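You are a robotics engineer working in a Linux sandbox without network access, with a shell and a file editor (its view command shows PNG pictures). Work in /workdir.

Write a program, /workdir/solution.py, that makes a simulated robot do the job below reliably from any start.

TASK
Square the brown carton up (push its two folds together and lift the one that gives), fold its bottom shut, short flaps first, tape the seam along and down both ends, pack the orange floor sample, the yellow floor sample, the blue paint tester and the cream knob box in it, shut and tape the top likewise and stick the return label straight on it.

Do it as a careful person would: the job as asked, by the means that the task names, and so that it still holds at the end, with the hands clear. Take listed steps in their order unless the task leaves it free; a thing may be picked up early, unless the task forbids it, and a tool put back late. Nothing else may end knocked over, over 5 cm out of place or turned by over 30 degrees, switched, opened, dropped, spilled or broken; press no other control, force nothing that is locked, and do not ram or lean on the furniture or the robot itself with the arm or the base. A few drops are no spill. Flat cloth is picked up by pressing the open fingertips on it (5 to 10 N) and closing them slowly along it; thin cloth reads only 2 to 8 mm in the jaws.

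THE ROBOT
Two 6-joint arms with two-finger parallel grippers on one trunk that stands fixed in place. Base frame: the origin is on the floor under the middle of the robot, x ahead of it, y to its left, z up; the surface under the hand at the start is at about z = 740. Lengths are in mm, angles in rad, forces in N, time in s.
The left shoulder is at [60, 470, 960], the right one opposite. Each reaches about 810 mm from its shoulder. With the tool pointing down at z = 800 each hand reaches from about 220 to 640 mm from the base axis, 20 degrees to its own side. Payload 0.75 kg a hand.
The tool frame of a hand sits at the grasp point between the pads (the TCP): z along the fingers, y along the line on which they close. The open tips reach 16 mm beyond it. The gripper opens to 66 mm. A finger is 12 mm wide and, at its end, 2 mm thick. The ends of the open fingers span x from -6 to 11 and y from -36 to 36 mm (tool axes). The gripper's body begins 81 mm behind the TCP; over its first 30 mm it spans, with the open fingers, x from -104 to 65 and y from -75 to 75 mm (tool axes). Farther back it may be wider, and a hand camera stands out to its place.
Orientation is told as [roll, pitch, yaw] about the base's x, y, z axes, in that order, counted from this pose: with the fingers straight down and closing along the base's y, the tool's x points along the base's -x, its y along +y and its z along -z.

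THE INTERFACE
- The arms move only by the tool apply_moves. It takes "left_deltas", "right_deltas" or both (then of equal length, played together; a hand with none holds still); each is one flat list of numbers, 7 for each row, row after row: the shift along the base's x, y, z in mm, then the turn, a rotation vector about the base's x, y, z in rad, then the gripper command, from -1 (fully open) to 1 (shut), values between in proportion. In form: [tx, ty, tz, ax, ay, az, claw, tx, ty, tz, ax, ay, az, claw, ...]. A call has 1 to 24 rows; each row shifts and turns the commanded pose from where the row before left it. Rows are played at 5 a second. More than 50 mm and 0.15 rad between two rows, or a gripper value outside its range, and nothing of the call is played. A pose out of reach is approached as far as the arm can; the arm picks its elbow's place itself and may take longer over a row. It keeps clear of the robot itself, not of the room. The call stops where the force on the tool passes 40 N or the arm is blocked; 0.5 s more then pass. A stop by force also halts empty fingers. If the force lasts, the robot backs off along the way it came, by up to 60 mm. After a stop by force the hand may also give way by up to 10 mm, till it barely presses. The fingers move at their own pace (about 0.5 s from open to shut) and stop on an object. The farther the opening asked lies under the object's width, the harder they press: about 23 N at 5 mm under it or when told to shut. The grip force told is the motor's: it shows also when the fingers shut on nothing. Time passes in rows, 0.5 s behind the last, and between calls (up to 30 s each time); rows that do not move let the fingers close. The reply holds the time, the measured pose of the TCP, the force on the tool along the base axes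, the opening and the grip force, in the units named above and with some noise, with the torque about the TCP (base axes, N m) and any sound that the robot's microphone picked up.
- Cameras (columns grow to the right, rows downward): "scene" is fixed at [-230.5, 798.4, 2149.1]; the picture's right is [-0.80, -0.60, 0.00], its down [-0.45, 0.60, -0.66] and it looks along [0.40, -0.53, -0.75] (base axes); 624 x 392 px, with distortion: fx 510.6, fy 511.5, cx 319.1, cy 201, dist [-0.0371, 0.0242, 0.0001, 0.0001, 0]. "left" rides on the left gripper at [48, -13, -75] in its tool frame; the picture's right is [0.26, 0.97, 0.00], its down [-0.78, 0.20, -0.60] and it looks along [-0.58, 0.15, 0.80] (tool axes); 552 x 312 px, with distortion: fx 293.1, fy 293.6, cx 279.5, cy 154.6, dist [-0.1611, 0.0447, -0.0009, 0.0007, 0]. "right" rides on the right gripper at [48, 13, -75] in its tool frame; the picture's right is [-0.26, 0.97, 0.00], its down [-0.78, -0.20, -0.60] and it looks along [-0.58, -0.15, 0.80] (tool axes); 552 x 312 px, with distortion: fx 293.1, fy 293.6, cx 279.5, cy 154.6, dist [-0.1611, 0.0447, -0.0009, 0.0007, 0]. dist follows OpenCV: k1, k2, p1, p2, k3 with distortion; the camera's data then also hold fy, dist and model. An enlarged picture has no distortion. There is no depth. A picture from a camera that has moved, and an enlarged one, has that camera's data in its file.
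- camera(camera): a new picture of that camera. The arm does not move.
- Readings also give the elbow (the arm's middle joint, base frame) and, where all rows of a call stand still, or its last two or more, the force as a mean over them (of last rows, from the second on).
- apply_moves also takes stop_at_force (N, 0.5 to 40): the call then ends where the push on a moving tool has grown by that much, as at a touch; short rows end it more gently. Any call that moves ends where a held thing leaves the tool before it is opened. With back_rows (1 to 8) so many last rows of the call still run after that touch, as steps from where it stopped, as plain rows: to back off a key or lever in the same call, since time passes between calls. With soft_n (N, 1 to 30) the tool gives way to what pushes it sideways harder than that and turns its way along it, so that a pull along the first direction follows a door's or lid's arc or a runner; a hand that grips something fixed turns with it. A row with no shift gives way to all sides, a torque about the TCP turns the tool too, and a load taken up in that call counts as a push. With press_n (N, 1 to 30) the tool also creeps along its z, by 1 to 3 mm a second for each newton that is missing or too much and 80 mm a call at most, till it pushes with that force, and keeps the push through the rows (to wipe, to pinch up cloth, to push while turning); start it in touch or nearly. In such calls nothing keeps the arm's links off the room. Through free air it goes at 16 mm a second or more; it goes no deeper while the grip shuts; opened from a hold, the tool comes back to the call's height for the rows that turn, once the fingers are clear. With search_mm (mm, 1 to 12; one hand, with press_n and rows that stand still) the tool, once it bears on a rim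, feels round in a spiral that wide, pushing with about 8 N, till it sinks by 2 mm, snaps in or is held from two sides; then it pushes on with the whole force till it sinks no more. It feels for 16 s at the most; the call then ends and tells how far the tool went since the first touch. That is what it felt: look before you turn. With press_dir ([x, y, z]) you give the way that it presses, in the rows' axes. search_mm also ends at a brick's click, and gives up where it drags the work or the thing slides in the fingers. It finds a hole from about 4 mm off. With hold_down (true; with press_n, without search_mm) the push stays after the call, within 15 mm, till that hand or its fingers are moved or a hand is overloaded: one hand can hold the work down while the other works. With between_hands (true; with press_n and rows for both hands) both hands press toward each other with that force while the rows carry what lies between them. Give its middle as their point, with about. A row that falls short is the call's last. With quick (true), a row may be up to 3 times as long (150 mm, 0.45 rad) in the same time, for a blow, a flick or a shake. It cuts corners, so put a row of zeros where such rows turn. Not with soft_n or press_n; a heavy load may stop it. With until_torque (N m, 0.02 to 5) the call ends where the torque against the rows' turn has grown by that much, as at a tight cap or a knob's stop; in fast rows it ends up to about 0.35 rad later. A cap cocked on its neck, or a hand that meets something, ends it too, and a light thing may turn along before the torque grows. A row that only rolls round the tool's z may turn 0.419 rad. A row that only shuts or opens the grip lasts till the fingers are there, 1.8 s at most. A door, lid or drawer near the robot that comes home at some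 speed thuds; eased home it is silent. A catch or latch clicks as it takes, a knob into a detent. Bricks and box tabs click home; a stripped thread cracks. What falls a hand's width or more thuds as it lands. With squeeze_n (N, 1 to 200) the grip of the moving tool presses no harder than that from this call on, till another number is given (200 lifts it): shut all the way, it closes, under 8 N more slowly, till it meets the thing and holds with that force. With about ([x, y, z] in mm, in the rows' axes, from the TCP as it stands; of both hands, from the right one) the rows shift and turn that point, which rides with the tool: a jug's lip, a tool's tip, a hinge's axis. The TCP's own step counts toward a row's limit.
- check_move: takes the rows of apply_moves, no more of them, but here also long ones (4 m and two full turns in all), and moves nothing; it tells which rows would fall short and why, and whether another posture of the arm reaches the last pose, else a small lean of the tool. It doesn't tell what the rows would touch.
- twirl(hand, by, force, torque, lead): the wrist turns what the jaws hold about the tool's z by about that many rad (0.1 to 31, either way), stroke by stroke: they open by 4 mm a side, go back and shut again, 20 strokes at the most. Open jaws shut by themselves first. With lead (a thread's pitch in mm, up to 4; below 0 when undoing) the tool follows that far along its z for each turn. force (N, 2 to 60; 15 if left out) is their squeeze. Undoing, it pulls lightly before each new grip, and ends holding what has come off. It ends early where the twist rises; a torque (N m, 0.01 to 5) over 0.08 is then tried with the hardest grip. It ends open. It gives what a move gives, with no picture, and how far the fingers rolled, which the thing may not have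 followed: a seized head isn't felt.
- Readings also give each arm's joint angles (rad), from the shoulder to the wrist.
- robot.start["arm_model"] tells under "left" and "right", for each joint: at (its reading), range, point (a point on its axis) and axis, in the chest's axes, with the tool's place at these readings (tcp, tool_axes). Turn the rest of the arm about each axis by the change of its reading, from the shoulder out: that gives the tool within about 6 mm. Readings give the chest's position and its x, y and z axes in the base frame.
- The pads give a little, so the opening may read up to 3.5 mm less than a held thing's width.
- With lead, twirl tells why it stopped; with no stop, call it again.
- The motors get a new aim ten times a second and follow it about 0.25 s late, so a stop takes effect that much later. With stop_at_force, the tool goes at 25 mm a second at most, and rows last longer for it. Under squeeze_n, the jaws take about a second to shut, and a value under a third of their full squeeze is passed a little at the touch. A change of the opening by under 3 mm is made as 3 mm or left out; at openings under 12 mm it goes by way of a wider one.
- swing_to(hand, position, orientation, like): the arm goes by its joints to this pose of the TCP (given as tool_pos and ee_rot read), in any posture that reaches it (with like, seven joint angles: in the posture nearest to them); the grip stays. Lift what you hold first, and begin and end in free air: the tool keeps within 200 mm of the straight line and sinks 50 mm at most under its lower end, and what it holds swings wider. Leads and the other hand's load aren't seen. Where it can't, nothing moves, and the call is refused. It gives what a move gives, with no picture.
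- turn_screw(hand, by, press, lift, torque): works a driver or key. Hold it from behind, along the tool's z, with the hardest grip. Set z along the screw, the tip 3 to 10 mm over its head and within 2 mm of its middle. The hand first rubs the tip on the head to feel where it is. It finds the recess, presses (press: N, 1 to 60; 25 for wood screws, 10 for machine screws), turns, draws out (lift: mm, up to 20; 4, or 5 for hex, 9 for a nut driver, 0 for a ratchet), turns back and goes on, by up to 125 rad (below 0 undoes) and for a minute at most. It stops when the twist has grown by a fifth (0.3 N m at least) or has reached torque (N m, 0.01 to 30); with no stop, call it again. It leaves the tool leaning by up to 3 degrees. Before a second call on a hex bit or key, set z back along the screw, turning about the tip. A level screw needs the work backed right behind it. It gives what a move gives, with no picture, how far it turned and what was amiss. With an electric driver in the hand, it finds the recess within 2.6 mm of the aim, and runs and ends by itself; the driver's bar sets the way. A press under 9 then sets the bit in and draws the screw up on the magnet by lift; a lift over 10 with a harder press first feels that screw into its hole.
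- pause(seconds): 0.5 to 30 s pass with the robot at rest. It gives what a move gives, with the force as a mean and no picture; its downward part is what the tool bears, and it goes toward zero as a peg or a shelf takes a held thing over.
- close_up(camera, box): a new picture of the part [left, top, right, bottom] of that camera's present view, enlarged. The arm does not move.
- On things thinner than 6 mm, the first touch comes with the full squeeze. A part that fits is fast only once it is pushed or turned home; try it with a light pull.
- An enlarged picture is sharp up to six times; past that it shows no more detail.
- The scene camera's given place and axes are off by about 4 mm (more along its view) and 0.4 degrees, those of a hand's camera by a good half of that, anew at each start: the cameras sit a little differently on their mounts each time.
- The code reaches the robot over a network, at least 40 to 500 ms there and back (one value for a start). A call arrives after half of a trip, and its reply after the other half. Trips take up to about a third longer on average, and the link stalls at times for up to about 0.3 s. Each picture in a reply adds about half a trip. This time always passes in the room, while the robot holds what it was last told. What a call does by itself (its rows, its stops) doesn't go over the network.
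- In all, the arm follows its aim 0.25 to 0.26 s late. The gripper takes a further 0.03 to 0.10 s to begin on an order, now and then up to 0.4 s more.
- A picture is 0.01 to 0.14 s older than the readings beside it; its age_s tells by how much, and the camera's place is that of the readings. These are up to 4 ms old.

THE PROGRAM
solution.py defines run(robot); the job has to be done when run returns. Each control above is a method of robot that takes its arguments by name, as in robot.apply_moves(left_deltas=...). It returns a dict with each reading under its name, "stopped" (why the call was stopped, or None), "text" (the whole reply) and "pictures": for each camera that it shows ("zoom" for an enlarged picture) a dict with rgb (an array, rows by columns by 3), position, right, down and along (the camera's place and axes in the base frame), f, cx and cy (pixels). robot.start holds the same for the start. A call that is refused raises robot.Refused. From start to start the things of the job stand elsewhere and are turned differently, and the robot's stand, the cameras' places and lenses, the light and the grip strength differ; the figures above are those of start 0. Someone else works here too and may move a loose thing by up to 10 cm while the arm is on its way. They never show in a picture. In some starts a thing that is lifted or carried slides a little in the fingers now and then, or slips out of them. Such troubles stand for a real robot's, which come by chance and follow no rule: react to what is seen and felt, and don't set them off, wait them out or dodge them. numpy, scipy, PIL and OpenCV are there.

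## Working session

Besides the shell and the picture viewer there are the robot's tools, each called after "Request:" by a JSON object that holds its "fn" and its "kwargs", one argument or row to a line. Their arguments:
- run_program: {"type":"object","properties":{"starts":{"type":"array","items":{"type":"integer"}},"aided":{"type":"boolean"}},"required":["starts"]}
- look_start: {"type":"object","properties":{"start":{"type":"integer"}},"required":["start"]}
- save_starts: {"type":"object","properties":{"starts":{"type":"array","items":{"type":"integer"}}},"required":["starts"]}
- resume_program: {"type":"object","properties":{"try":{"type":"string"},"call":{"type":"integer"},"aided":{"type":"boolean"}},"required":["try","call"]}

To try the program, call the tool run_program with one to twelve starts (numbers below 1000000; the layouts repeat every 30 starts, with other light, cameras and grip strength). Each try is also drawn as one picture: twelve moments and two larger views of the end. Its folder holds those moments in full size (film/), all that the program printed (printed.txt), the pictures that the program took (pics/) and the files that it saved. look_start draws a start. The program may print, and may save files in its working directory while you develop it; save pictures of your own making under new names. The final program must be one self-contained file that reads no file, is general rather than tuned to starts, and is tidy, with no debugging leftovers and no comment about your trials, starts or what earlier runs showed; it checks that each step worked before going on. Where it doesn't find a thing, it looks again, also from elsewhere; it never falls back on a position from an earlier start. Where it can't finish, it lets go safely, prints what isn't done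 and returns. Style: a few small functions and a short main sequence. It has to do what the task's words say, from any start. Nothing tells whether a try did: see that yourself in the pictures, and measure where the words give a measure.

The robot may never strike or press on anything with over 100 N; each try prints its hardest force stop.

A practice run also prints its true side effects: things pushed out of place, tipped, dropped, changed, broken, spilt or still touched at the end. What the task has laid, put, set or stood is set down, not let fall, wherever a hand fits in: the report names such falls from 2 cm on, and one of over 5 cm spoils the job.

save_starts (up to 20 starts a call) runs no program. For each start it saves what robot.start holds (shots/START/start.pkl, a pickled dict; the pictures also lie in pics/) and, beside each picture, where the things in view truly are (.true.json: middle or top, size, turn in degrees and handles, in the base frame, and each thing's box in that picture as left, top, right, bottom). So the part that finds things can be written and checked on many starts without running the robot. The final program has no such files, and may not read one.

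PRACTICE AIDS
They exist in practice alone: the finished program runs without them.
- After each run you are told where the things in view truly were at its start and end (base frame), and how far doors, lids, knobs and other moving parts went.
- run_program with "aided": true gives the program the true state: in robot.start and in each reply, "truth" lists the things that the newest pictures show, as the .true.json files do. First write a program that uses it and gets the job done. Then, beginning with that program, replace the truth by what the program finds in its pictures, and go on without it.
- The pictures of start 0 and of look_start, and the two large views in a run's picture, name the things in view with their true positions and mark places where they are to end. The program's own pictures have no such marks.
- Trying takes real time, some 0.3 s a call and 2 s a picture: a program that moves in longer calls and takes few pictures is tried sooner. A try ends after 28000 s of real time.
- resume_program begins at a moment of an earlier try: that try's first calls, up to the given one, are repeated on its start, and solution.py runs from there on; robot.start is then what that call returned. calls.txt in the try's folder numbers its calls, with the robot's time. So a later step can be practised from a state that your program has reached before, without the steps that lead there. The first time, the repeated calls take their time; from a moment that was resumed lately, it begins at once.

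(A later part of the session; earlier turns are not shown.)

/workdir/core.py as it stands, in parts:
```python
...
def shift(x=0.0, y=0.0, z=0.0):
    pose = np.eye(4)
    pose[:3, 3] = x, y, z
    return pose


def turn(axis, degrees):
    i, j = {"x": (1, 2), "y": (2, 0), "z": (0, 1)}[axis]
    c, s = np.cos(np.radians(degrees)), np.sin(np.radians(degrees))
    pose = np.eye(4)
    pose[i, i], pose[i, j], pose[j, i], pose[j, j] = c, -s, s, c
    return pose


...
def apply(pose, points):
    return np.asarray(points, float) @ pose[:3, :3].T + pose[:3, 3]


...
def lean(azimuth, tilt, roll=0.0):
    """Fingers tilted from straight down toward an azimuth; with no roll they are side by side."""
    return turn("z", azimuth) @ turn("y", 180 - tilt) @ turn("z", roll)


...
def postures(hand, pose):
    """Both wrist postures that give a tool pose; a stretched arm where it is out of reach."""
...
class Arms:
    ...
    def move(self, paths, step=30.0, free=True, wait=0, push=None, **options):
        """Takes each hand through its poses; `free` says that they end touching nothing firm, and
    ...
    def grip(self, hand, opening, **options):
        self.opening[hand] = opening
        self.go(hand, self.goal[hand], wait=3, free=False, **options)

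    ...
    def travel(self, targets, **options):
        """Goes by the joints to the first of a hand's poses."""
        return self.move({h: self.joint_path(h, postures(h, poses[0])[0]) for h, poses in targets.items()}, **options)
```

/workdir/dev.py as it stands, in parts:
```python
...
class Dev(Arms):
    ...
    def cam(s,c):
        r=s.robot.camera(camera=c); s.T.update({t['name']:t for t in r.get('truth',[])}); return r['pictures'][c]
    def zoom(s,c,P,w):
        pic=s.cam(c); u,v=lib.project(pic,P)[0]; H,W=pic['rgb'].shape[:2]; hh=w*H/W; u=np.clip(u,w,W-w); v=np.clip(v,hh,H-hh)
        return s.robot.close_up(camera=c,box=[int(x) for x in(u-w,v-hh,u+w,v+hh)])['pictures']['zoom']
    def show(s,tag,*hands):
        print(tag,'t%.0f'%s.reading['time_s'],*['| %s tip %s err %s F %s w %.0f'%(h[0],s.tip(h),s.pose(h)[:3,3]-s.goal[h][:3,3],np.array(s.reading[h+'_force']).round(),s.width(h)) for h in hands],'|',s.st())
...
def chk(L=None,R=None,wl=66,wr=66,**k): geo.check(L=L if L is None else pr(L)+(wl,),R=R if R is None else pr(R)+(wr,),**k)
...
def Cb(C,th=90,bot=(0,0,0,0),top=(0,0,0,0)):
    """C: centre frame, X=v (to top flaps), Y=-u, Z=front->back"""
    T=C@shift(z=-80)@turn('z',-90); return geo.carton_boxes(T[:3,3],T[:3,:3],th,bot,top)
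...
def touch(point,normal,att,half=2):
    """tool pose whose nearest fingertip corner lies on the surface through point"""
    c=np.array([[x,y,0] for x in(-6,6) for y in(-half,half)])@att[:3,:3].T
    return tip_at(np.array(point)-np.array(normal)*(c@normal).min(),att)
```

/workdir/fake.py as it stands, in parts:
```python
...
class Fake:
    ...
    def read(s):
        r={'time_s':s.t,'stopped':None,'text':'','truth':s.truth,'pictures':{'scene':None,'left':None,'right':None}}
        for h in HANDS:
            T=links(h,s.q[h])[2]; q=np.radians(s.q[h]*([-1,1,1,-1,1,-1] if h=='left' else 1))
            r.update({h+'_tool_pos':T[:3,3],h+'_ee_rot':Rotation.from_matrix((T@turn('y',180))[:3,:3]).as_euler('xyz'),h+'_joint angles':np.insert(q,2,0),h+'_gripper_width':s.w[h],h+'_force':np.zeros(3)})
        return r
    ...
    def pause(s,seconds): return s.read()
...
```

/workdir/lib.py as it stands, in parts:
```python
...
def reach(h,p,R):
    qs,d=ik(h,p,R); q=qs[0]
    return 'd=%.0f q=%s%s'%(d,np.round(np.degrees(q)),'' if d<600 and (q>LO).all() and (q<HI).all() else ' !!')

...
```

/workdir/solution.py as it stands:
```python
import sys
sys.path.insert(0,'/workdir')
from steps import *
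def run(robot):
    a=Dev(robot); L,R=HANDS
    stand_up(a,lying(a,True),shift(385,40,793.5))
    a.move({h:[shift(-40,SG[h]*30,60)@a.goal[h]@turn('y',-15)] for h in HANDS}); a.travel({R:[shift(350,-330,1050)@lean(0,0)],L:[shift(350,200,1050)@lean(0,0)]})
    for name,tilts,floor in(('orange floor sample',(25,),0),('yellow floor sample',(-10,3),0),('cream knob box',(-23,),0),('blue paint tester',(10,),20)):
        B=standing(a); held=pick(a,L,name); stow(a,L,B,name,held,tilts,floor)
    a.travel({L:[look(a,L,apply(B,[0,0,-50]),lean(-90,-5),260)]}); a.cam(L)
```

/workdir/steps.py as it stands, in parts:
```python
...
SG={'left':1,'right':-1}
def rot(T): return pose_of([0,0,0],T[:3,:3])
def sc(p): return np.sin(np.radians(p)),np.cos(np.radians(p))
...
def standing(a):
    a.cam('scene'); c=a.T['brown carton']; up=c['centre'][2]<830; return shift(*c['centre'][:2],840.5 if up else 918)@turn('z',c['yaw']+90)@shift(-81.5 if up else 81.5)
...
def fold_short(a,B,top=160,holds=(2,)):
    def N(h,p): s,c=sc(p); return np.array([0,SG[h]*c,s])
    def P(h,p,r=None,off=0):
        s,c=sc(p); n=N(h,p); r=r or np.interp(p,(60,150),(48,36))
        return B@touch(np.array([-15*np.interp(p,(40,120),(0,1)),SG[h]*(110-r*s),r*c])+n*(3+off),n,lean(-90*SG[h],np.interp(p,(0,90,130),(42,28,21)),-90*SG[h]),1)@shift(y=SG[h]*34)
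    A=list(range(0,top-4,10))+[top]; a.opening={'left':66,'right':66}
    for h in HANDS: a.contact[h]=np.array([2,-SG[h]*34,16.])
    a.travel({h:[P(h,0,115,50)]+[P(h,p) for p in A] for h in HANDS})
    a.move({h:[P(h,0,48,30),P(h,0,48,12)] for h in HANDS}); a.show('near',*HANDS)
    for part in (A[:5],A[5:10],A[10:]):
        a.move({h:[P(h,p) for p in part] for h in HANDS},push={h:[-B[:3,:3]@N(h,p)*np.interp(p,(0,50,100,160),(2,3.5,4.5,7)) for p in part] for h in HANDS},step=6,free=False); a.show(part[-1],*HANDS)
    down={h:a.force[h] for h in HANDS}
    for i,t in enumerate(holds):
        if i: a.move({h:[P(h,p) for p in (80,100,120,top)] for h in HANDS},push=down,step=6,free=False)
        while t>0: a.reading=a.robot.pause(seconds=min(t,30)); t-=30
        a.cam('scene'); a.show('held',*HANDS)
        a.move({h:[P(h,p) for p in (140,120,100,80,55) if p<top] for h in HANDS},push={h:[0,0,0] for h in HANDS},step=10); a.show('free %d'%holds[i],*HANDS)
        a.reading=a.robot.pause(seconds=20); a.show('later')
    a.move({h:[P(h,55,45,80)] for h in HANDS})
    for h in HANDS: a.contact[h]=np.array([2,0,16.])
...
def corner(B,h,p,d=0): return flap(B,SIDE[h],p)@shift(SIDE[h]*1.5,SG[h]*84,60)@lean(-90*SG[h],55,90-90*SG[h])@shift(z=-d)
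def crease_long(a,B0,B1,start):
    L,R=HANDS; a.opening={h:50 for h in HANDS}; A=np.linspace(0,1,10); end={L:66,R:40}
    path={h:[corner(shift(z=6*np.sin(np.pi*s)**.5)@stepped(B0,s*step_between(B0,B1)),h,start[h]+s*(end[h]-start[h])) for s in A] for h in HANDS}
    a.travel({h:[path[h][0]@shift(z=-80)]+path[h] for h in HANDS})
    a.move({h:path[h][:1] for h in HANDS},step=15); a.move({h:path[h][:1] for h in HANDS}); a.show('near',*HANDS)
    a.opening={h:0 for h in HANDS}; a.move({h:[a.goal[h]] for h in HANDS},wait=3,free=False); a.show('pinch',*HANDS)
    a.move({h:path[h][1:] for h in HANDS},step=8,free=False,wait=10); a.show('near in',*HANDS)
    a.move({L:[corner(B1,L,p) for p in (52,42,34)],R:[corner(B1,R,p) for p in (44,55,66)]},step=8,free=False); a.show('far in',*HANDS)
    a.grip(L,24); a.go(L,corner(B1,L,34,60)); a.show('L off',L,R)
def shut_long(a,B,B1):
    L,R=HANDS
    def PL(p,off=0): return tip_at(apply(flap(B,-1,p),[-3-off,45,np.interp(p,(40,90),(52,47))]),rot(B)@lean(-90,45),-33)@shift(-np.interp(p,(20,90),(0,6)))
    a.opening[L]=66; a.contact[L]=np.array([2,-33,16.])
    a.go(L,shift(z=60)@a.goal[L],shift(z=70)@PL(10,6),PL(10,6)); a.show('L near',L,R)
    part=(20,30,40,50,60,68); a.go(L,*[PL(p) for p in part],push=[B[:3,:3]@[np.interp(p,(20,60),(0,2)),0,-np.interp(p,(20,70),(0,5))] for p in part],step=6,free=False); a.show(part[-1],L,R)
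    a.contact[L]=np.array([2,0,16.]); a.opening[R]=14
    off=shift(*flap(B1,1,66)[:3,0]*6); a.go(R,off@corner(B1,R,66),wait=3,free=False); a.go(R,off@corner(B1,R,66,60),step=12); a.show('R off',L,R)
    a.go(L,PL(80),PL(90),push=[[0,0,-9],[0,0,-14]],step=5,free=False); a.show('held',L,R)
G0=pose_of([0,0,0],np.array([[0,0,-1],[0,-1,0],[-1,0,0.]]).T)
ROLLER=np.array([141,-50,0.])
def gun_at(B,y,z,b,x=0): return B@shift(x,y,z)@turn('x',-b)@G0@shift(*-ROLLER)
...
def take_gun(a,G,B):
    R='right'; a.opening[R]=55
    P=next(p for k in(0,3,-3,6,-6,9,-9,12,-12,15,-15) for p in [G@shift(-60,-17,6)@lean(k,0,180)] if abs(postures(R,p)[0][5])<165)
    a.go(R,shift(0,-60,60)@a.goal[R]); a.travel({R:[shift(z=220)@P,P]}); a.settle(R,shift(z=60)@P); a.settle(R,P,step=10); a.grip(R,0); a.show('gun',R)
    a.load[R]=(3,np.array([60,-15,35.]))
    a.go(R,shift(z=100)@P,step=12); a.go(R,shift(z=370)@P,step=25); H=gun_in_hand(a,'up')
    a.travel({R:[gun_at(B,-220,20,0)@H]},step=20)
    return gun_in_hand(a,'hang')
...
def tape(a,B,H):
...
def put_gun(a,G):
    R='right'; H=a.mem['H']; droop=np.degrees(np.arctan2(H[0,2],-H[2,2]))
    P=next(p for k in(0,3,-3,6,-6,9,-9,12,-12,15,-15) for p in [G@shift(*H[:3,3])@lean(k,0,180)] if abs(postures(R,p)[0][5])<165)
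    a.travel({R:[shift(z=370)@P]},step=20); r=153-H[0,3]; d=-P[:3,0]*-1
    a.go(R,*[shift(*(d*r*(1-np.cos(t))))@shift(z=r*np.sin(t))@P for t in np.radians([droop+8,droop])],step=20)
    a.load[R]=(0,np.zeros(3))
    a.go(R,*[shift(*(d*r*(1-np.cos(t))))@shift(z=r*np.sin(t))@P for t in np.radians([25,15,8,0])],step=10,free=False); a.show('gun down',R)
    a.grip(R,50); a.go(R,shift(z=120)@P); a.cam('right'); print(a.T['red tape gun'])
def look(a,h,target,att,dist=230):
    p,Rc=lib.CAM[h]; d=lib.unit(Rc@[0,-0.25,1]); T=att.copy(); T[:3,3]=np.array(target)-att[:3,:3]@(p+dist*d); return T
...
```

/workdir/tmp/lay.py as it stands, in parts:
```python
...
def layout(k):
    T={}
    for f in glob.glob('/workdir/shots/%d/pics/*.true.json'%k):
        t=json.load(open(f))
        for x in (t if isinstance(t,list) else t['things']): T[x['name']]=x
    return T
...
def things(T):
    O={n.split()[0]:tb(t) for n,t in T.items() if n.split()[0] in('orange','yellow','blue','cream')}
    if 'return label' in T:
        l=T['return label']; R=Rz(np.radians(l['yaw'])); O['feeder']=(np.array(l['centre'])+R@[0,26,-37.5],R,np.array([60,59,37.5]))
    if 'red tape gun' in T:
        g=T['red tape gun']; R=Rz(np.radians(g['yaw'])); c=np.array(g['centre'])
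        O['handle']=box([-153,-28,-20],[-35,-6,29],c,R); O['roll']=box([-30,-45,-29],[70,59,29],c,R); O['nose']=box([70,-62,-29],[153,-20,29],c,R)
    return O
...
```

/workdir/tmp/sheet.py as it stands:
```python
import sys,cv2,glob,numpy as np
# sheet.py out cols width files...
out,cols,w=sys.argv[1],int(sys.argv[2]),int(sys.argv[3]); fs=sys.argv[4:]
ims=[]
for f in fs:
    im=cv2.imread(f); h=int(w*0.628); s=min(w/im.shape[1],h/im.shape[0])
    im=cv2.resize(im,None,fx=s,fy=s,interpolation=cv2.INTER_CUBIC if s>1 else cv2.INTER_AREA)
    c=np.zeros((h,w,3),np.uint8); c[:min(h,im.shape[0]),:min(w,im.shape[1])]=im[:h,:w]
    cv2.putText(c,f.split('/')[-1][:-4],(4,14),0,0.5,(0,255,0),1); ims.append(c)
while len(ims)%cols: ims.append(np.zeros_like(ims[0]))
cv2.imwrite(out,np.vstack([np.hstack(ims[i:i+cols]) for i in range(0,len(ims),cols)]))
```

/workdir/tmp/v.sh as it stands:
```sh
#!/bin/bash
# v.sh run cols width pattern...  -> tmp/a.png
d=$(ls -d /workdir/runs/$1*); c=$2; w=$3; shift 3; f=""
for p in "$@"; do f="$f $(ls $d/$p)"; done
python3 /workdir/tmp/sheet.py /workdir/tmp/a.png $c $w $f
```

Request:
{"fn": "resume_program", "kwargs": {
  "try": "064_start20",
  "call": 199,
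  "aided": true
}}

```text
start 20: the program ran to its end; ended at 537 s after 101 calls; force stops 0; side effects: cream knob box was let fall 2 cm into its place; picture: runs/067_start20/film.png
truly, at the start (base frame, mm): brown carton middle [428.0, 70.0, 742.0], turned -90.0 degrees; orange floor sample middle [304.0, 298.0, 750.0], turned 29.0 degrees; brown carton inside top [383.0, 70.0, 823.0], turned -90.0 degrees; yellow floor sample middle [416.0, 275.0, 750.0], turned -92.0 degrees; blue paint tester middle [637.0, 248.0, 760.0], turned 18.0 degrees; cream knob box middle [484.0, 366.0, 759.0], turned -83.0 degrees; return label middle [648.0, -200.0, 815.0], turned -90.0 degrees; brown carton back bottom flap middle [337.0, -90.0, 751.0], turned to 0.0 degrees (shut 90.0, open 0.0); brown carton front bottom flap middle [337.0, 70.0, 742.0], turned to 0.0 degrees (shut 90.0, open 0.0); brown carton back wall middle [428.0, -90.0, 751.0], turned to 178.0 degrees (shut 90.0, open 0.0); brown carton left bottom flap middle [341.0, 100.0, 748.0], turned to 0.0 degrees (shut 90.0, open 0.0); brown carton left wall middle [428.0, 100.0, 748.0], turned to 2.0 degrees (shut 90.0, open 0.0); brown carton left top flap middle [515.0, 100.0, 748.0], turned to 0.0 degrees (shut 90.0, open 0.0); brown carton back top flap middle [519.0, -90.0, 751.0], turned to 0.0 degrees (shut 90.0, open 0.0); brown carton front top flap middle [519.0, 70.0, 742.0], turned to 0.0 degrees (shut 90.0, open 0.0); red tape gun middle [452.0, -318.0, 769.0], turned 5.0 degrees
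truly, at the end (base frame, mm): brown carton middle [465.0, 49.0, 792.0], turned -91.0 degrees; orange floor sample middle [439.0, 63.0, 757.0], turned -91.0 degrees; yellow floor sample middle [382.0, 55.0, 757.0], turned -90.0 degrees; blue paint tester middle [404.0, 53.0, 788.0], turned -42.0 degrees; cream knob box middle [335.0, 54.0, 765.0], turned -90.0 degrees; return label middle [648.0, -200.0, 815.0], turned -90.0 degrees; brown carton left top flap middle [384.0, 160.0, 880.0], turned to -0.6 degrees (shut 90.0, open 0.0); brown carton back top flap middle [301.0, 46.0, 884.0], turned to -0.3 degrees (shut 90.0, open 0.0); brown carton front top flap middle [465.0, 49.0, 884.0], turned to 0.1 degrees (shut 90.0, open 0.0); brown carton right top flap middle [382.0, -65.0, 880.0], turned to -1.5 degrees (shut 90.0, open 0.0); brown carton left wall middle [384.0, 159.0, 792.0], turned to 88.0 degrees (shut 90.0, open 0.0); brown carton back wall middle [301.0, 46.0, 792.0], turned to 92.0 degrees (shut 90.0, open 0.0); brown carton left bottom flap middle [385.0, 119.0, 746.0], turned to 90.0 degrees (shut 90.0, open 0.0); brown carton back bottom flap middle [342.0, 45.0, 742.0], turned to 90.2 degrees (shut 90.0, open 0.0); brown carton right wall middle [382.0, -64.0, 792.0], turned to 88.0 degrees (shut 90.0, open 0.0); brown carton front bottom flap middle [424.0, 50.0, 742.0], turned to 90.3 degrees (shut 90.0, open 0.0)
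truly, parts that move: brown carton back bottom flap turns from 90 (shut) to 0 (open) degrees: 0 at the start, 0 to 90.4 on the way, 90.2 at the end; brown carton front bottom flap turns from 90 (shut) to 0 (open) degrees: 0 at the start, 0 to 90.4 on the way, 90.3 at the end; brown carton back wall turns from 90 (shut) to 0 (open) degrees: 178 at the start, 92 to 178 on the way, 92 at the end; brown carton left bottom flap turns from 90 (shut) to 0 (open) degrees: 0 at the start, 0 to 93.4 on the way, 90 at the end; brown carton left wall turns from 90 (shut) to 0 (open) degrees: 2 at the start, 2 to 88.1 on the way, 88 at the end; brown carton left top flap turns from 90 (shut) to 0 (open) degrees: 0 at the start, -14.6 to 0 on the way, -0.6 at the end; brown carton back top flap turns from 90 (shut) to 0 (open) degrees: 0 at the start, -0.3 to 1.1 on the way, -0.3 at the end; brown carton front top flap turns from 90 (shut) to 0 (open) degrees: 0 at the start, 0 to 0.2 on the way, 0.1 at the end
56 | l tip [331.8  47.9 860. ] err [-3.8  1.7  5.6] F [ 1. -1.  2.] w 48 | [464.0, 49.0, 792.0] -90.0 90  bbf:90 fbf:90 lw:88 rbf:90 rtf:-2 rw:88
in t460 | l tip [379.6  50.  759.8] err [-8.4  3.7  0.5] F [ 5. -6. -3.] w 48 | [464.0, 49.0, 792.0] -90.0 90  bbf:90 fbf:90 lw:88 rbf:90 rtf:-2 rw:88
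[381.0, 55.0, 758.0]
out t466 | l tip [380.   46.6 967. ] err [-2.6  0.3  1.1] F [ 0.  1. -4.] w 56 | [465.0, 49.0, 792.0] -90.0 90  bbf:90 fbf:90 lw:88 rbf:90 rtf:-2 rw:88
   orange floor sample [ 55.5  15.  -83.5] -90.0 0
   yellow floor sample [ -0.5   6.  -83.5] -90.0 0
got cream knob box t480 | l tip [484.4 364.7 762. ] err [ 1.  -1.8  1.4] F [-2.  0.  1.] w 44 | [465.0, 49.0, 792.0] -90.0 90  bbf:90 fbf:90 lw:88 rtf:-2 rw:88
up t484 | l tip [ 488.9  364.  1000. ] err [ 5.1 -2.1 -2. ] F [-1.  1. -5.] w 44 | [465.0, 49.0, 792.0] -90.0 90  fbf:90 lw:88 rbf:90 rtf:-2 rw:88
entering t493 | l tip [333.3  50.3 862.2] err [-3.4  2.8  7.9] F [ 0. -1.  2.] w 44 | [465.0, 49.0, 792.0] -90.0 90  bbf:90 fbf:90 lw:88 rbf:90 rtf:-2 rw:88
in t496 | l tip [337.7  51.9 788.9] err [-3.7  4.4  7.5] F [ 2. -2.  2.] w 44 | [465.0, 49.0, 792.0] -90.0 90  bbf:90 fbf:90 lw:88 rbf:90 rtf:-2 rw:88
[337.0, 55.0, 788.0]
out t502 | l tip [382.5  48.4 967.8] err [-1.1  0.7  1.9] F [-0.  0. -3.] w 53 | [465.0, 49.0, 792.0] -90.0 90  bbf:90 fbf:90 lw:88 rbf:90 rtf:-2 rw:88
   orange floor sample [ 54.5  15.  -83.5] -90.0 0
   yellow floor sample [ -1.5   6.  -83.5] -90.0 0
   cream knob box [-49.5   5.  -75.5] -89.0 4
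got blue paint tester t514 | l tip [640.5 246.3 767.5] err [ 2.2 -0.4  1. ] F [-1.  0.  1.] w 53 | [465.0, 49.0, 792.0] -90.0 90  bbf:90 fbf:90 lw:88 rbf:90 rtf:-2 rw:88
up t517 | l tip [642.  246.3 998.5] err [ 5.1 -1.8 -6.5] F [-8.  3. -4.] w 53 | [465.0, 49.0, 792.0] -90.0 90  fbf:90 lw:88 rbf:90 rtf:-2 rw:88
entering t526 | l tip [428.7  40.3 853.9] err [-1.8  2.9 -0.5] F [ 1. -1.  1.] w 53 | [465.0, 49.0, 792.0] -91.0 90  bbf:90 fbf:90 lw:88 rbf:90 rtf:-2 rw:88
in t528 | l tip [400.1  40.9 807.9] err [-2.2  3.5 -0. ] F [-5.  6. -0.] w 53 | [465.0, 49.0, 792.0] -91.0 90  bbf:90 fbf:90 lw:88 rbf:90 rtf:-2 rw:88
[402.0, 50.0, 802.0]
out t534 | l tip [384.   38.2 964.9] err [ 0.5  0.8 -1. ] F [-4.  3. -3.] w 62 | [465.0, 49.0, 792.0] -91.0 90  bbf:90 fbf:90 lw:88 rbf:90 rtf:-2 rw:88
   orange floor sample [ 55.5  14.  -83.5] -91.0 0
   yellow floor sample [ -1.5   6.  -83.5] -90.0 0
   blue paint tester [ 20.5   4.  -52.5] -42.0 0
   cream knob box [-48.5   5.  -75.5] -90.0 4
```

```bash
cd /workdir
tail -2 runs/067*/calls.txt; tmp/v.sh 067 2 600 "pics/$(ls runs/067*/pics | grep left.png | tail -1)" 'film/11*'
cat > tmp/k.py <<'E'
import sys; sys.path.insert(0,'/workdir')
from steps import *
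B=shift(383,48,840.5)
def N(h,p): s,c=sc(p); return np.array([0,SG[h]*c,s])
for x0 in(0,-15,-25):
  def P(h,p,r=None,off=0):
    s,c=sc(p); n=N(h,p); r=r or np.interp(p,(60,150),(48,36))
    return B@touch(np.array([x0,SG[h]*(110-r*s),r*c])+n*(3+off),n,lean(-90*SG[h],np.interp(p,(0,90,130),(42,28,21)),-90*SG[h]),1)@shift(y=SG[h]*34)
  for p in(0,60,100,130,155):
    chk(P('left',p),P('right',p),things=Cb(B@shift(z=-47)@turn('y',-90),90,(90,)*4,(0,p,0,p)),tag='%d %d'%(x0,p),lim=12)
E
python3 tmp/k.py | cut -c1-330
```

```text
299 537.2 s apply_moves
300 537.3 s camera
0 0 l d=359 q=[-23.  15. 118. -60.  45.  21.] [(6, 'f-1_2', 'left_t')] r d=406 q=[ 36.  22. 107.  59.  39.  -8.] [(6, 'f+1_2', 'right_t')] LR []
0 60 l d=392 q=[-32.  19. 111. -45.  40.   0.] [] r d=450 q=[43. 28. 95. 38. 39. 16.] [] LR []
0 100 l d=401 q=[-35.  23. 108. -36.  38.  -9.] [] r d=463 q=[45. 32. 92. 29. 41. 26.] [] LR []
0 130 l d=404 q=[-36.  24. 108. -28.  39. -15.] [(10, 'f-1_2', 'left_t')] r d=466 q=[46. 34. 91. 22. 43. 31.] [(10, 'f+1_2', 'right_t')] LR []
0 155 l d=395 q=[-34.  25. 110. -29.  37. -12.] [(1, 'f-1_2', 'left_t'), (3, 'f-1_3', 'left_t'), (5, 'f-1_2', 'left')] r d=456 q=[44. 33. 94. 23. 41. 28.] [(1, 'f+1_2', 'right_t'), (3, 'f+1_3', 'right_t'), (5, 'f+1_2', 'right')] LR []
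-15 0 l d=346 q=[-24.  13. 122. -61.  44.  22.] [(6, 'f-1_2', 'left_t')] r d=394 q=[ 37.  20. 110.  60.  38.  -9.] [(6, 'f+1_2', 'right_t')] LR []
-15 60 l d=379 q=[-34.  18. 114. -46.  39.   0.] [] r d=439 q=[44. 27. 98. 39. 38. 17.] [] LR []
-15 100 l d=389 q=[-36.  21. 111. -36.  37.  -9.] [(2, 'cam', 'back_t')] r d=452 q=[46. 31. 95. 29. 39. 26.] [(2, 'cam', 'back_t')] LR []
-15 130 l d=392 q=[-37.  23. 111. -28.  37. -16.] [(5, 'cam', 'back_t'), (10, 'f-1_2', 'left_t')] r d=456 q=[47. 32. 94. 22. 41. 32.] [(5, 'cam', 'back_t'), (10, 'f+1_2', 'right_t')] LR []
-15 155 l d=383 q=[-36.  23. 113. -30.  36. -12.] [(1, 'f-1_2', 'left_t'), (3, 'f-1_3', 'left_t'), (5, 'f-1_2', 'left')] r d=446 q=[46. 32. 97. 23. 39. 29.] [(1, 'f+1_2', 'right_t'), (3, 'f+1_3', 'right_t'), (5, 'f+1_2', 'right')] LR []
-25 0 l d=337 q=[-25.  12. 124. -62.  43.  22.] [(6, 'f-1_2', 'left_t')] r d=387 q=[ 38.  19. 112.  61.  37.  -9.] [(6, 'f+1_2', 'right_t')] LR []
-25 60 l d=371 q=[-35.  16. 116. -47.  38.   1.] [] r d=432 q=[ 45.  25. 100.  40.  37.  17.] [] LR []
-25 100 l d=381 q=[-37.  20. 113. -37.  36.  -9.] [(1, 'cam', 'back_t')] r d=446 q=[47. 30. 97. 29. 38. 26.] [(1, 'cam', 'back_t')] LR []
-25 130 l d=384 q=[-38.  22. 113. -29.  36. -16.] [(5, 'cam', 'back_t'), (10, 'f-1_2', 'left_t')] r d=449 q=[48. 31. 95. 22. 40. 32.] [(5, 'cam', 'back_t'), (10, 'f+1_2', 'right_t')] LR []
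-25 155 l d=375 q=[-36.  22. 115. -31.  35. -12.] [(1, 'f-1_2', 'left_t'), (3, 'f-1_3', 'left_t'), (5, 'f-1_2', 'left')] r d=439 q=[47. 31. 98. 24. 38. 29.] [(1, 'f+1_2', 'right_t'), (3, 'f+1_3', 'right_t'), (5, 'f+1_2', 'right')] LR []
```

View /workdir/tmp/a.png

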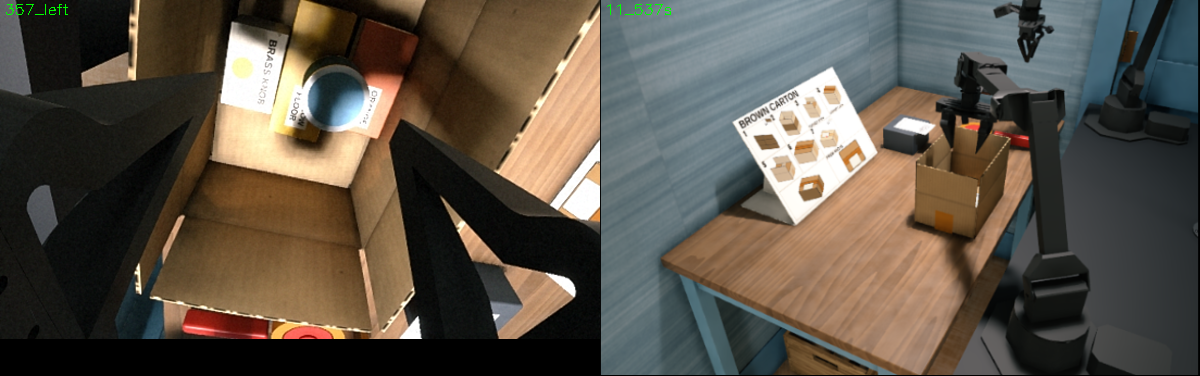

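```bash
cd /workdir; cat runs/060*/solution.py runs/061*/solution.py | cut -c1-250; cat runs/061*/printed.txt | cut -c1-170 | tail -22
```

```text
import sys
sys.path.insert(0,'/workdir')
from steps import *
def run(robot):
    a=Dev(robot)
    B0=standing(a); a.move({h:[shift(0,SG[h]*70,70)@a.goal[h]] for h in HANDS}); B1=shift(408,-104,918)@turn('z',39)
    crease_long(a,B0,B1,{'left':0,'right':-36}); B=standing(a); shut_long(a,B,B1)
    if a.T['brown carton front bottom flap']['now']<88 or a.T['brown carton back bottom flap']['now']<88: return
    H=a.mem['H']=take_gun(a,shift(452,-318,769)@turn('z',5),B); B=a.mem['B']=standing(a); print(B)
    run=tape(a,B,H); a.cam('left'); a.zoom('scene',apply(B,[0,110,0]),60)
import sys
sys.path.insert(0,'/workdir')
from steps import *
def run(robot):
    a=Dev(robot); H=a.mem['H']=gun_in_hand(a); B=a.mem['B']=standing(a)
    run=tape(a,B,H); a.cam('left'); a.zoom('scene',apply(B,[0,110,0]),60)
    run((125,-50,35,-5,0)); run((127,-50,20,-5,0)); run((132,-50,5,-5,0)); run((135,-60,5,-3,-2)); run((170,-50,15,0,0)); run((200,30,15,0,0));  a.zoom('scene',apply(B,[0,110,0]),60)
 gun droop 33 tcp in gun [-68.1 -17.9   4.4] dy -19 roller [ 525.  -292.5  936.2]
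(-125, -46, -45) read [   0.2 -122.7  -47.8] F [  4. -10.  -6.] w 21.8  true [   1.5 -129.6  -57.7] beta -41 [342.0, -156.0, 871.0] -53.0 90  bbf:90 btf:2 fbf:90  lw:88 
(-125, 0, -45) read [  -0.  -119.6   -5. ] F [ 1. -5. -8.] w 22.3 heard: rip true [   1.5 -128.9  -18.9] beta -40 [342.0, -156.0, 871.0] -53.0 90  bbf:90 btf:2 fbf:90  lw
(-100, 18.5, -5) read [  -2.5 -105.1   19.5] F [ 5. -4.  7.] w 21.7 heard: rip true [   0.8 -108.2   17.4] beta -4 [342.0, -156.0, 871.0] -53.0 90  bbf:90 btf:2 fbf:90  l
(15, 18.5, 0) read [-2.4 12.7 18.3] F [-4. -3.  2.] w 21.7 heard: rip, rip, rip true [ 0.9  6.  17.6] beta 2 [342.0, -156.0, 871.0] -53.0 90  bbf:90 btf:2 fbf:90  lw:88
(85, 18.5, 10) read [-3.4 83.9 16.7] F [-4. -4.  1.] w 21.7 heard: rip, rip, rip true [ 2.3 77.5 17.8] beta 12 [341.0, -156.0, 871.0] -53.0 90  bbf:90 btf:2 fbf:90  lw:88
hold t284 | l tip [413.3 -20.  924.8] err [1.3 1.8 0.5] F [ 1.  0. 24.] w 0 | [341.0, -157.0, 871.0] -53.0 90  bbf:90 btf:2 fbf:90 lbf:93 lw:88
(115, 18.5, 20) read [-11.2 130.7   3.1] F [-5. -5. -8.] w 21.7 heard: rip true [ -8.3 125.1   6.5] beta 20 [341.0, -157.0, 871.0] -53.0 90  bbf:90 btf:2 fbf:90  lw:88
(140, -5, 45) read [  2.2 138.3  -9.3] F [ 8. 11. -3.] w 21.7  true [  5.5 131.6  -3.6] beta 48 [341.0, -157.0, 871.0] -53.0 90  bbf:90 btf:2 fbf:90  lw:88
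(125, -5, 48) read [  6.9 114.1  -4.7] F [ 8. 14. -4.] w 22.7 heard: rip true [  4.5 122.4 -12. ] beta 46 [341.0, -157.0, 871.0] -53.0 90  bbf:90 btf:2 fbf:90  lw:88
(125, -48, 55) read [  4.  110.5 -44.3] F [-3. -2. -3.] w 23.2 heard: rip true [  2.2 122.8 -56.1] beta 51 [341.0, -157.0, 871.0] -53.0 90  bbf:90 btf:2 fbf:90  lw:88
(125, -50, 35) read [  5.1 113.  -45.9] F [ 6. 12. -0.] w 23.2  true [  0.8 128.  -52.5] beta 33 None None None  bbf:90 btf:2 fbf:90  lw:88
(127, -50, 20) read [  6.5 123.6 -40.6] F [ 6. 11.  2.] w 23.2  true [ -1.  141.2 -43.4] beta 16 None None None  bbf:90 btf:2 fbf:90  lw:88
(132, -50, 5) read [  8.8 131.8 -32.8] F [3. 9. 6.] w 23.3  true [  0.9 150.7 -29.6] beta -0 None None None  bbf:90 btf:2 fbf:90  lw:88
(135, -60, 5) read [  8.2 143.1 -38.1] F [ 3.  7. 14.] w 23.3  true [ -2.8 162.9 -33.9] beta -1 None None None  bbf:90 btf:2 fbf:90  lw:88
(170, -50, 15) read [  0.4 165.5 -49.2] F [-5. -6. -6.] w 22.3  true [  0.1 170.  -48.9] beta 14 None None None  bbf:90 btf:2 fbf:90  lw:88
(200, 30, 15) read [  3.  195.7  29. ] F [-7. -7. -8.] w 22.2 heard: snap true [  2.8 199.6  29.1] beta 14 None None None  bbf:90 btf:2 fbf:90  lw:88
```

```bash
cd /workdir; python3 - <<'E'
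s=open('steps.py').read()
s=s.replace("np.array([-15*np.interp(p,(40,120),(0,1)),","np.array([0,")
s=s.replace("        a.reading=a.robot.pause(seconds=20); a.show('later')\n","")
open('steps.py','w').write(s)
E
cat > solution.py <<'E'
import sys
sys.path.insert(0,'/workdir')
from steps import *
def run(robot):
    a=Dev(robot); L,R=HANDS
    a.go(L,shift(0,60,40)@a.goal[L]); a.grip(L,66,squeeze_n=200)
    fold_short(a,standing(a),155)
    B0=standing(a); a.move({h:[shift(0,SG[h]*70,70)@a.goal[h]] for h in HANDS}); B1=shift(408,-104,840.5)@turn('z',39)
    crease_long(a,B0,B1,{'left':0,'right':0}); B=standing(a); shut_long(a,B,B1)
    if a.T['brown carton front top flap']['now']<88 or a.T['brown carton back top flap']['now']<88: return
    H=a.mem['H']=take_gun(a,shift(444,-318,769)@turn('z',6),B); B=a.mem['B']=standing(a); print(B)
    run=tape(a,B,H); run((150,-48,45,0,0)); run((190,20,30,0,0)); run((200,60,15,0,0))
    a.go(L,shift(z=25)@a.goal[L],push=[0,0,0],step=8); a.go(L,shift(-20,120,40)@a.goal[L]); a.show('released')
    a.go(R,gun_at(B,150,130,0)@H,gun_at(B,-220,130,0)@H); put_gun(a,shift(452,-318,769)@turn('z',5))
    a.travel({R:[look(a,R,apply(B,[0,-113,-20]),rot(B)@lean(80,30),260)]}); a.cam(R); a.zoom('scene',apply(B,[0,0,0]),70)
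E
cat > tmp/f.py <<'E'
import sys; sys.path.insert(0,'/workdir'); sys.path.insert(0,'/workdir/tmp')
from fake import *
import solution, steps
from lay import layout,things
Bs=[shift(383,48,840.5)]*2+[shift(407,-107,840.5)@turn('z',37)]*2
q={'left':postures('left',shift(400,100,1000)@lean(-90,0))[0],'right':postures('right',shift(350,-330,1050)@lean(0,0))[0]}
f=Fake(q,truth=list(layout(20).values())+[{'name':'brown carton %s top flap'%n,'now':90} for n in('front','back')])
solution.standing=lambda a:Bs.pop(0)
steps.gun_in_hand=lambda a,t='':shift(-68,-17,2.5)@lean(0,35,180)
steps.tell=lambda a,B,H,tag:print(tag,end=' ')
Dev.zoom=lambda *a:None
f.things=lambda:{k:v for k,v in things(layout(20)).items() if k=='feeder'}
solution.run(f)
E
python3 tmp/f.py | grep "call"
```

```text
near | 40 | 90 | 155 | held | free 2 | near | pinch | near in | far in | L off | L near | 68 | R off | held |    call 27 {'right': (3, '[  22.   -1.  104.   -0.   76. -164.]')}
   call 28 {'right': (2, '[  22.    9.  115.    0.   57. -165.]')}
   call 29 {'right': (3, '[  22.   13.  119.   -0.   48. -164.]')}
   call 30 {'right': (2, '[  22.   15.  119.    0.   48. -165.]')}
   call 31 {'right': (2, '[  22.   16.  119.    0.   46. -165.]')}
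   call 32 {'right': (3, '[  22.   23.  120.    0.   37. -164.]')}
gun |    call 33 {'right': (3, '[  22.    8.  115.   -0.   55. -164.]')}
   call 34 {'right': (3, '[  22.    0.   74.   -0.  106. -164.]')}
(-125, -46, -45) (-125, 0, -45) (-100, 18.5, -5) (15, 18.5, 0) (85, 18.5, 10) hold | (115, 18.5, 20) (140, -5, 45) (125, -5, 48) (125, -48, 55) (150, -48, 45) (190, 20, 30) (200, 60, 15) released |    call 62 {'right': (4, '[  22.   -2.   76.   -0.  104. -163.]')}
   call 63 {'right': (1, '[  19.   13.   97.   -0.   70. -166.]')}
   call 64 {'right': (2, '[  20.   13.  107.    0.   60. -165.]')}
gun down |    call 65 {'right': (3, '[  22.   25.  120.    0.   37. -164.]')}
   call 66 {'right': (3, '[  22.   16.  119.    0.   45. -164.]')}
   call 67 {'right': (6, '[  21.    9.  113.    2.   59. -161.]')}
```

Request:
{"fn": "resume_program", "kwargs": {
  "try": "067_start20",
  "call": 300,
  "aided": true
}}

```text
start 20: the program ran to its end; ended at 601 s after 29 calls; force stops 0; side effects: sample carton back top is still touched; sample carton front top is still touched; picture: runs/068_start20/film.png
truly, at the start (base frame, mm): brown carton middle [428.0, 70.0, 742.0], turned -90.0 degrees; orange floor sample middle [304.0, 298.0, 750.0], turned 29.0 degrees; brown carton inside top [383.0, 70.0, 823.0], turned -90.0 degrees; yellow floor sample middle [416.0, 275.0, 750.0], turned -92.0 degrees; blue paint tester middle [637.0, 248.0, 760.0], turned 18.0 degrees; cream knob box middle [484.0, 366.0, 759.0], turned -83.0 degrees; return label middle [648.0, -200.0, 815.0], turned -90.0 degrees; brown carton back bottom flap middle [337.0, -90.0, 751.0], turned to 0.0 degrees (shut 90.0, open 0.0); brown carton front bottom flap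 middle [337.0, 70.0, 742.0], turned to 0.0 degrees (shut 90.0, open 0.0); brown carton back wall middle [428.0, -90.0, 751.0], turned to 178.0 degrees (shut 90.0, open 0.0); brown carton left bottom flap middle [341.0, 100.0, 748.0], turned to 0.0 degrees (shut 90.0, open 0.0); brown carton left wall middle [428.0, 100.0, 748.0], turned to 2.0 degrees (shut 90.0, open 0.0); brown carton left top flap middle [515.0, 100.0, 748.0], turned to 0.0 degrees (shut 90.0, open 0.0); brown carton back top flap middle [519.0, -90.0, 751.0], turned to 0.0 degrees (shut 90.0, open 0.0); brown carton front top flap middle [519.0, 70.0, 742.0], turned to 0.0 degrees (shut 90.0, open 0.0); red tape gun middle [452.0, -318.0, 769.0], turned 5.0 degrees
truly, at the end (base frame, mm): brown carton middle [480.0, -72.0, 792.0], turned -58.0 degrees; orange floor sample middle [450.0, -74.0, 757.0], turned -58.0 degrees; yellow floor sample middle [407.0, -112.0, 757.0], turned -57.0 degrees; blue paint tester middle [628.0, 189.0, 760.0], turned 14.0 degrees; cream knob box middle [369.0, -139.0, 765.0], turned -57.0 degrees; return label middle [648.0, -200.0, 815.0], turned -90.0 degrees; brown carton left top flap middle [376.0, -57.0, 837.0], turned to 93.1 degrees (shut 90.0, open 0.0); brown carton right top flap middle [449.0, -178.0, 837.0], turned to 93.0 degrees (shut 90.0, open 0.0); brown carton front top flap middle [449.0, -92.0, 859.0], turned to 66.1 degrees (shut 90.0, open 0.0); brown carton back top flap middle [378.0, -143.0, 855.0], turned to 73.2 degrees (shut 90.0, open 0.0); brown carton right wall middle [472.0, -212.0, 792.0], turned to 88.0 degrees (shut 90.0, open 0.0); brown carton left wall middle [353.0, -23.0, 792.0], turned to 88.0 degrees (shut 90.0,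 open 0.0); brown carton left bottom flap middle [376.0, -57.0, 745.0], turned to 89.8 degrees (shut 90.0, open 0.0); brown carton back wall middle [345.0, -163.0, 792.0], turned to 92.0 degrees (shut 90.0, open 0.0); brown carton right bottom flap middle [449.0, -179.0, 745.0], turned to 89.8 degrees (shut 90.0, open 0.0); brown carton front bottom flap middle [446.0, -93.0, 742.0], turned to 90.0 degrees (shut 90.0, open 0.0)
truly, parts that move: brown carton back bottom flap turns from 90 (shut) to 0 (open) degrees: 0 at the start, 0 to 90.3 on the way, 90 at the end; brown carton front bottom flap turns from 90 (shut) to 0 (open) degrees: 0 at the start, 0 to 90.3 on the way, 90 at the end; brown carton back wall turns from 90 (shut) to 0 (open) degrees: 178 at the start, 91.9 to 178 on the way, 92 at the end; brown carton left bottom flap turns from 90 (shut) to 0 (open) degrees: 0 at the start, 0 to 91.7 on the way, 89.8 at the end; brown carton left wall turns from 90 (shut) to 0 (open) degrees: 2 at the start, 2 to 88.1 on the way, 88 at the end; brown carton left top flap turns from 90 (shut) to 0 (open) degrees: 0 at the start, -14.6 to 163 on the way, 93.1 at the end; brown carton back top flap turns from 90 (shut) to 0 (open) degrees: 0 at the start, -1 to 73.2 on the way, 73.2 at the end; brown carton front top flap turns from 90 (shut) to 0 (open) degrees: 0 at the start, -0.1 to 66.1 on the way, 66.1 at the end
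 10. -2.] w 66 | [463.0, 50.0, 792.0] -90.0 90  bbf:90 fbf:90 lbf:90 ltf:163 lw:88 rbf:90 rtf:162 rw:88
free 2 t564 | l tip [384.1 151.5 848.8] err [ 1.5  1.6 -2.9] F [ 4. -4. -3.] w 66 | r tip [384.6 -52.3 845.4] err [ 1.9 -0.4 -6.3] F [ 5.  5. -3.] w 66 | [463.0, 50.0, 792.0] -90.0 90  bbf:90 lbf:90 lw:88 rbf:90 rtf:93 rw:88
near t575 | l tip [300.6 122.  892.6] err [ 0.6 -0.1 -0.6] F [-4.  4.  1.] w 50 | r tip [463.5 -18.2 897.2] err [0.4 1.5 0.7] F [-6. -4.  1.] w 50 | [463.0, 50.0, 792.0] -90.0 90  lbf:90 ltf:93 lw:88 rbf:90 rtf:93 rw:88
pinch t576 | l tip [299.3 120.4 892.6] err [-0.6 -1.6 -0.6] F [-4.  2.  2.] w 2 | r tip [464.2 -18.9 896.9] err [1.2 0.8 0.4] F [-5. -2.  1.] w 2 | [464.0, 49.0, 792.0] -91.0 90  btf:2 ftf:1 lbf:90 ltf:93 lw:88 rbf:90 rtf:93 rw:88
near in t585 | l tip [329.6 -73.  861.9] err [-5.4 -2.6 -3.1] F [-5.  5.  4.] w 2 | r tip [ 488.8 -127.8  886.7] err [0.3 0.6 1.3] F [-7. -2.  1.] w 3 | [472.0, -55.0, 792.0] -52.0 90  bbf:90 btf:64 ftf:36 lbf:90 ltf:93 lw:88 rbf:90 rtf:93 rw:88
far in t587 | l tip [318.  -84.4 883.7] err [-3.  -2.7 -1.8] F [-1.  2.  0.] w 2 | r tip [ 477.3 -139.4  867.7] err [ 0.3 -1.8  0.8] F [3. 1. 1.] w 3 | [473.0, -56.0, 793.0] -52.0 90  btf:35 fbf:90 ftf:62 lbf:90 ltf:93 lw:88 rbf:90 rtf:93 rw:88
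L off t590 | l tip [308.6 -29.  905.6] err [ 3.4  2.3 -8.3] F [ 1. -5. -2.] w 24 | r tip [ 477.2 -139.7  867.3] err [ 0.2 -2.1  0.4] F [1. 1. 2.] w 2 | [473.0, -56.0, 792.0] -52.0 90  bbf:90 btf:33 fbf:90 ftf:63 ltf:93 lw:88 rbf:90 rtf:93 rw:88
L near t593 | l tip [ 341.2 -102.4  898.5] err [-2.8 -2.8  1.8] F [ 2. -2.  2.] w 66 | r tip [ 476.8 -139.9  866.8] err [-0.2 -2.3 -0.1] F [1. 1. 1.] w 2 | [473.0, -56.0, 792.0] -52.0 90  bbf:90 btf:33 fbf:90 ftf:63 ltf:93 lw:88 rbf:90 rtf:93 rw:88
68 t596 | l tip [369.5 -83.  880.1] err [-11.4  -8.   11.8] F [-7.  2. 16.] w 66 | r tip [ 478.3 -142.1  865.9] err [ 1.2 -4.5 -0.9] F [2. 1. 0.] w 2 | [475.0, -58.0, 792.0] -52.0 90  btf:54 fbf:90 ftf:64 lbf:90 ltf:93 lw:88 rbf:90 rtf:93 rw:88
R off t599 | l tip [382.8 -74.4 874. ] err [1.8 0.3 5.8] F [-2. -2. 10.] w 66 | r tip [ 480.  -189.   880.4] err [-5.1  5.2 -6. ] F [ 6.  2. -7.] w 15 | [480.0, -72.0, 792.0] -58.0 90  btf:68 ftf:63 lbf:90 ltf:93 lw:88 rbf:90 rtf:93 rw:88
held t601 | l tip [385.8 -74.8 869.3] err [ 1.8 -0.5 17.7] F [-5.  7. 28.] w 66 | r tip [ 478.7 -191.3  877.8] err [-6.4  3.  -8.4] F [  5.   3. -11.] w 16 | [480.0, -72.0, 792.0] -58.0 90  btf:73 fbf:90 ftf:66 lbf:90 ltf:93 lw:88 rbf:90 rtf:93 rw:88
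```

```bash
cd /workdir; python3 - <<'E'
s=open('steps.py').read()
s=s.replace("for p in (44,55,66)]","for p in (46,60,75)]")
i=s.index("    part=(20,30,40,50,60,68)"); j=s.index("G0=pose_of")
s=s[:i]+'''    part=(20,30,40,50,58); a.go(L,*[PL(p) for p in part],push=[B[:3,:3]@[np.interp(p,(20,50),(0,1.5)),0,-np.interp(p,(20,60),(0,2))] for p in part],step=6,free=False); a.show(part[-1],L,R)
    a.contact[L]=np.array([2,0,16.]); a.opening[R]=28
    a.go(R,corner(B1,R,65),wait=3,free=False); a.show('R open',L,R); a.go(R,shift(*B[:3,:3]@[0,-65,15])@corner(B1,R,65),step=12); a.show('R off',L,R)
    a.go(L,PL(70),PL(80),PL(90),push=[[0,0,-6],[0,0,-9],[0,0,-14]],step=5,free=False); a.show('held',L,R)
'''+s[j:]
open('steps.py','w').write(s)
s=open('solution.py').read()
s=s.replace("    a.go(L,shift(0,60,40)@a.goal[L]); a.grip(L,66,squeeze_n=200)\n    fold_short(a,standing(a),155)\n","")
open('solution.py','w').write(s)
E
sed -n '300,318p' runs/068*/calls.txt | tr '\n' ';'
```

```text
300 540.7 s camera;301 541.9 s apply_moves;302 543.3 s apply_moves;303 543.3 s camera;304 548.8 s apply_moves;305 550.2 s apply_moves;306 552.9 s apply_moves;307 555.5 s apply_moves;308 558.5 s apply_moves;309 561.1 s pause;310 561.1 s camera;311 563.9 s apply_moves;312 565.1 s apply_moves;313 565.2 s camera;314 566.7 s apply_moves;315 572.1 s apply_moves;316 573.9 s apply_moves;317 574.6 s apply_moves;318 576.0 s apply_moves;
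```

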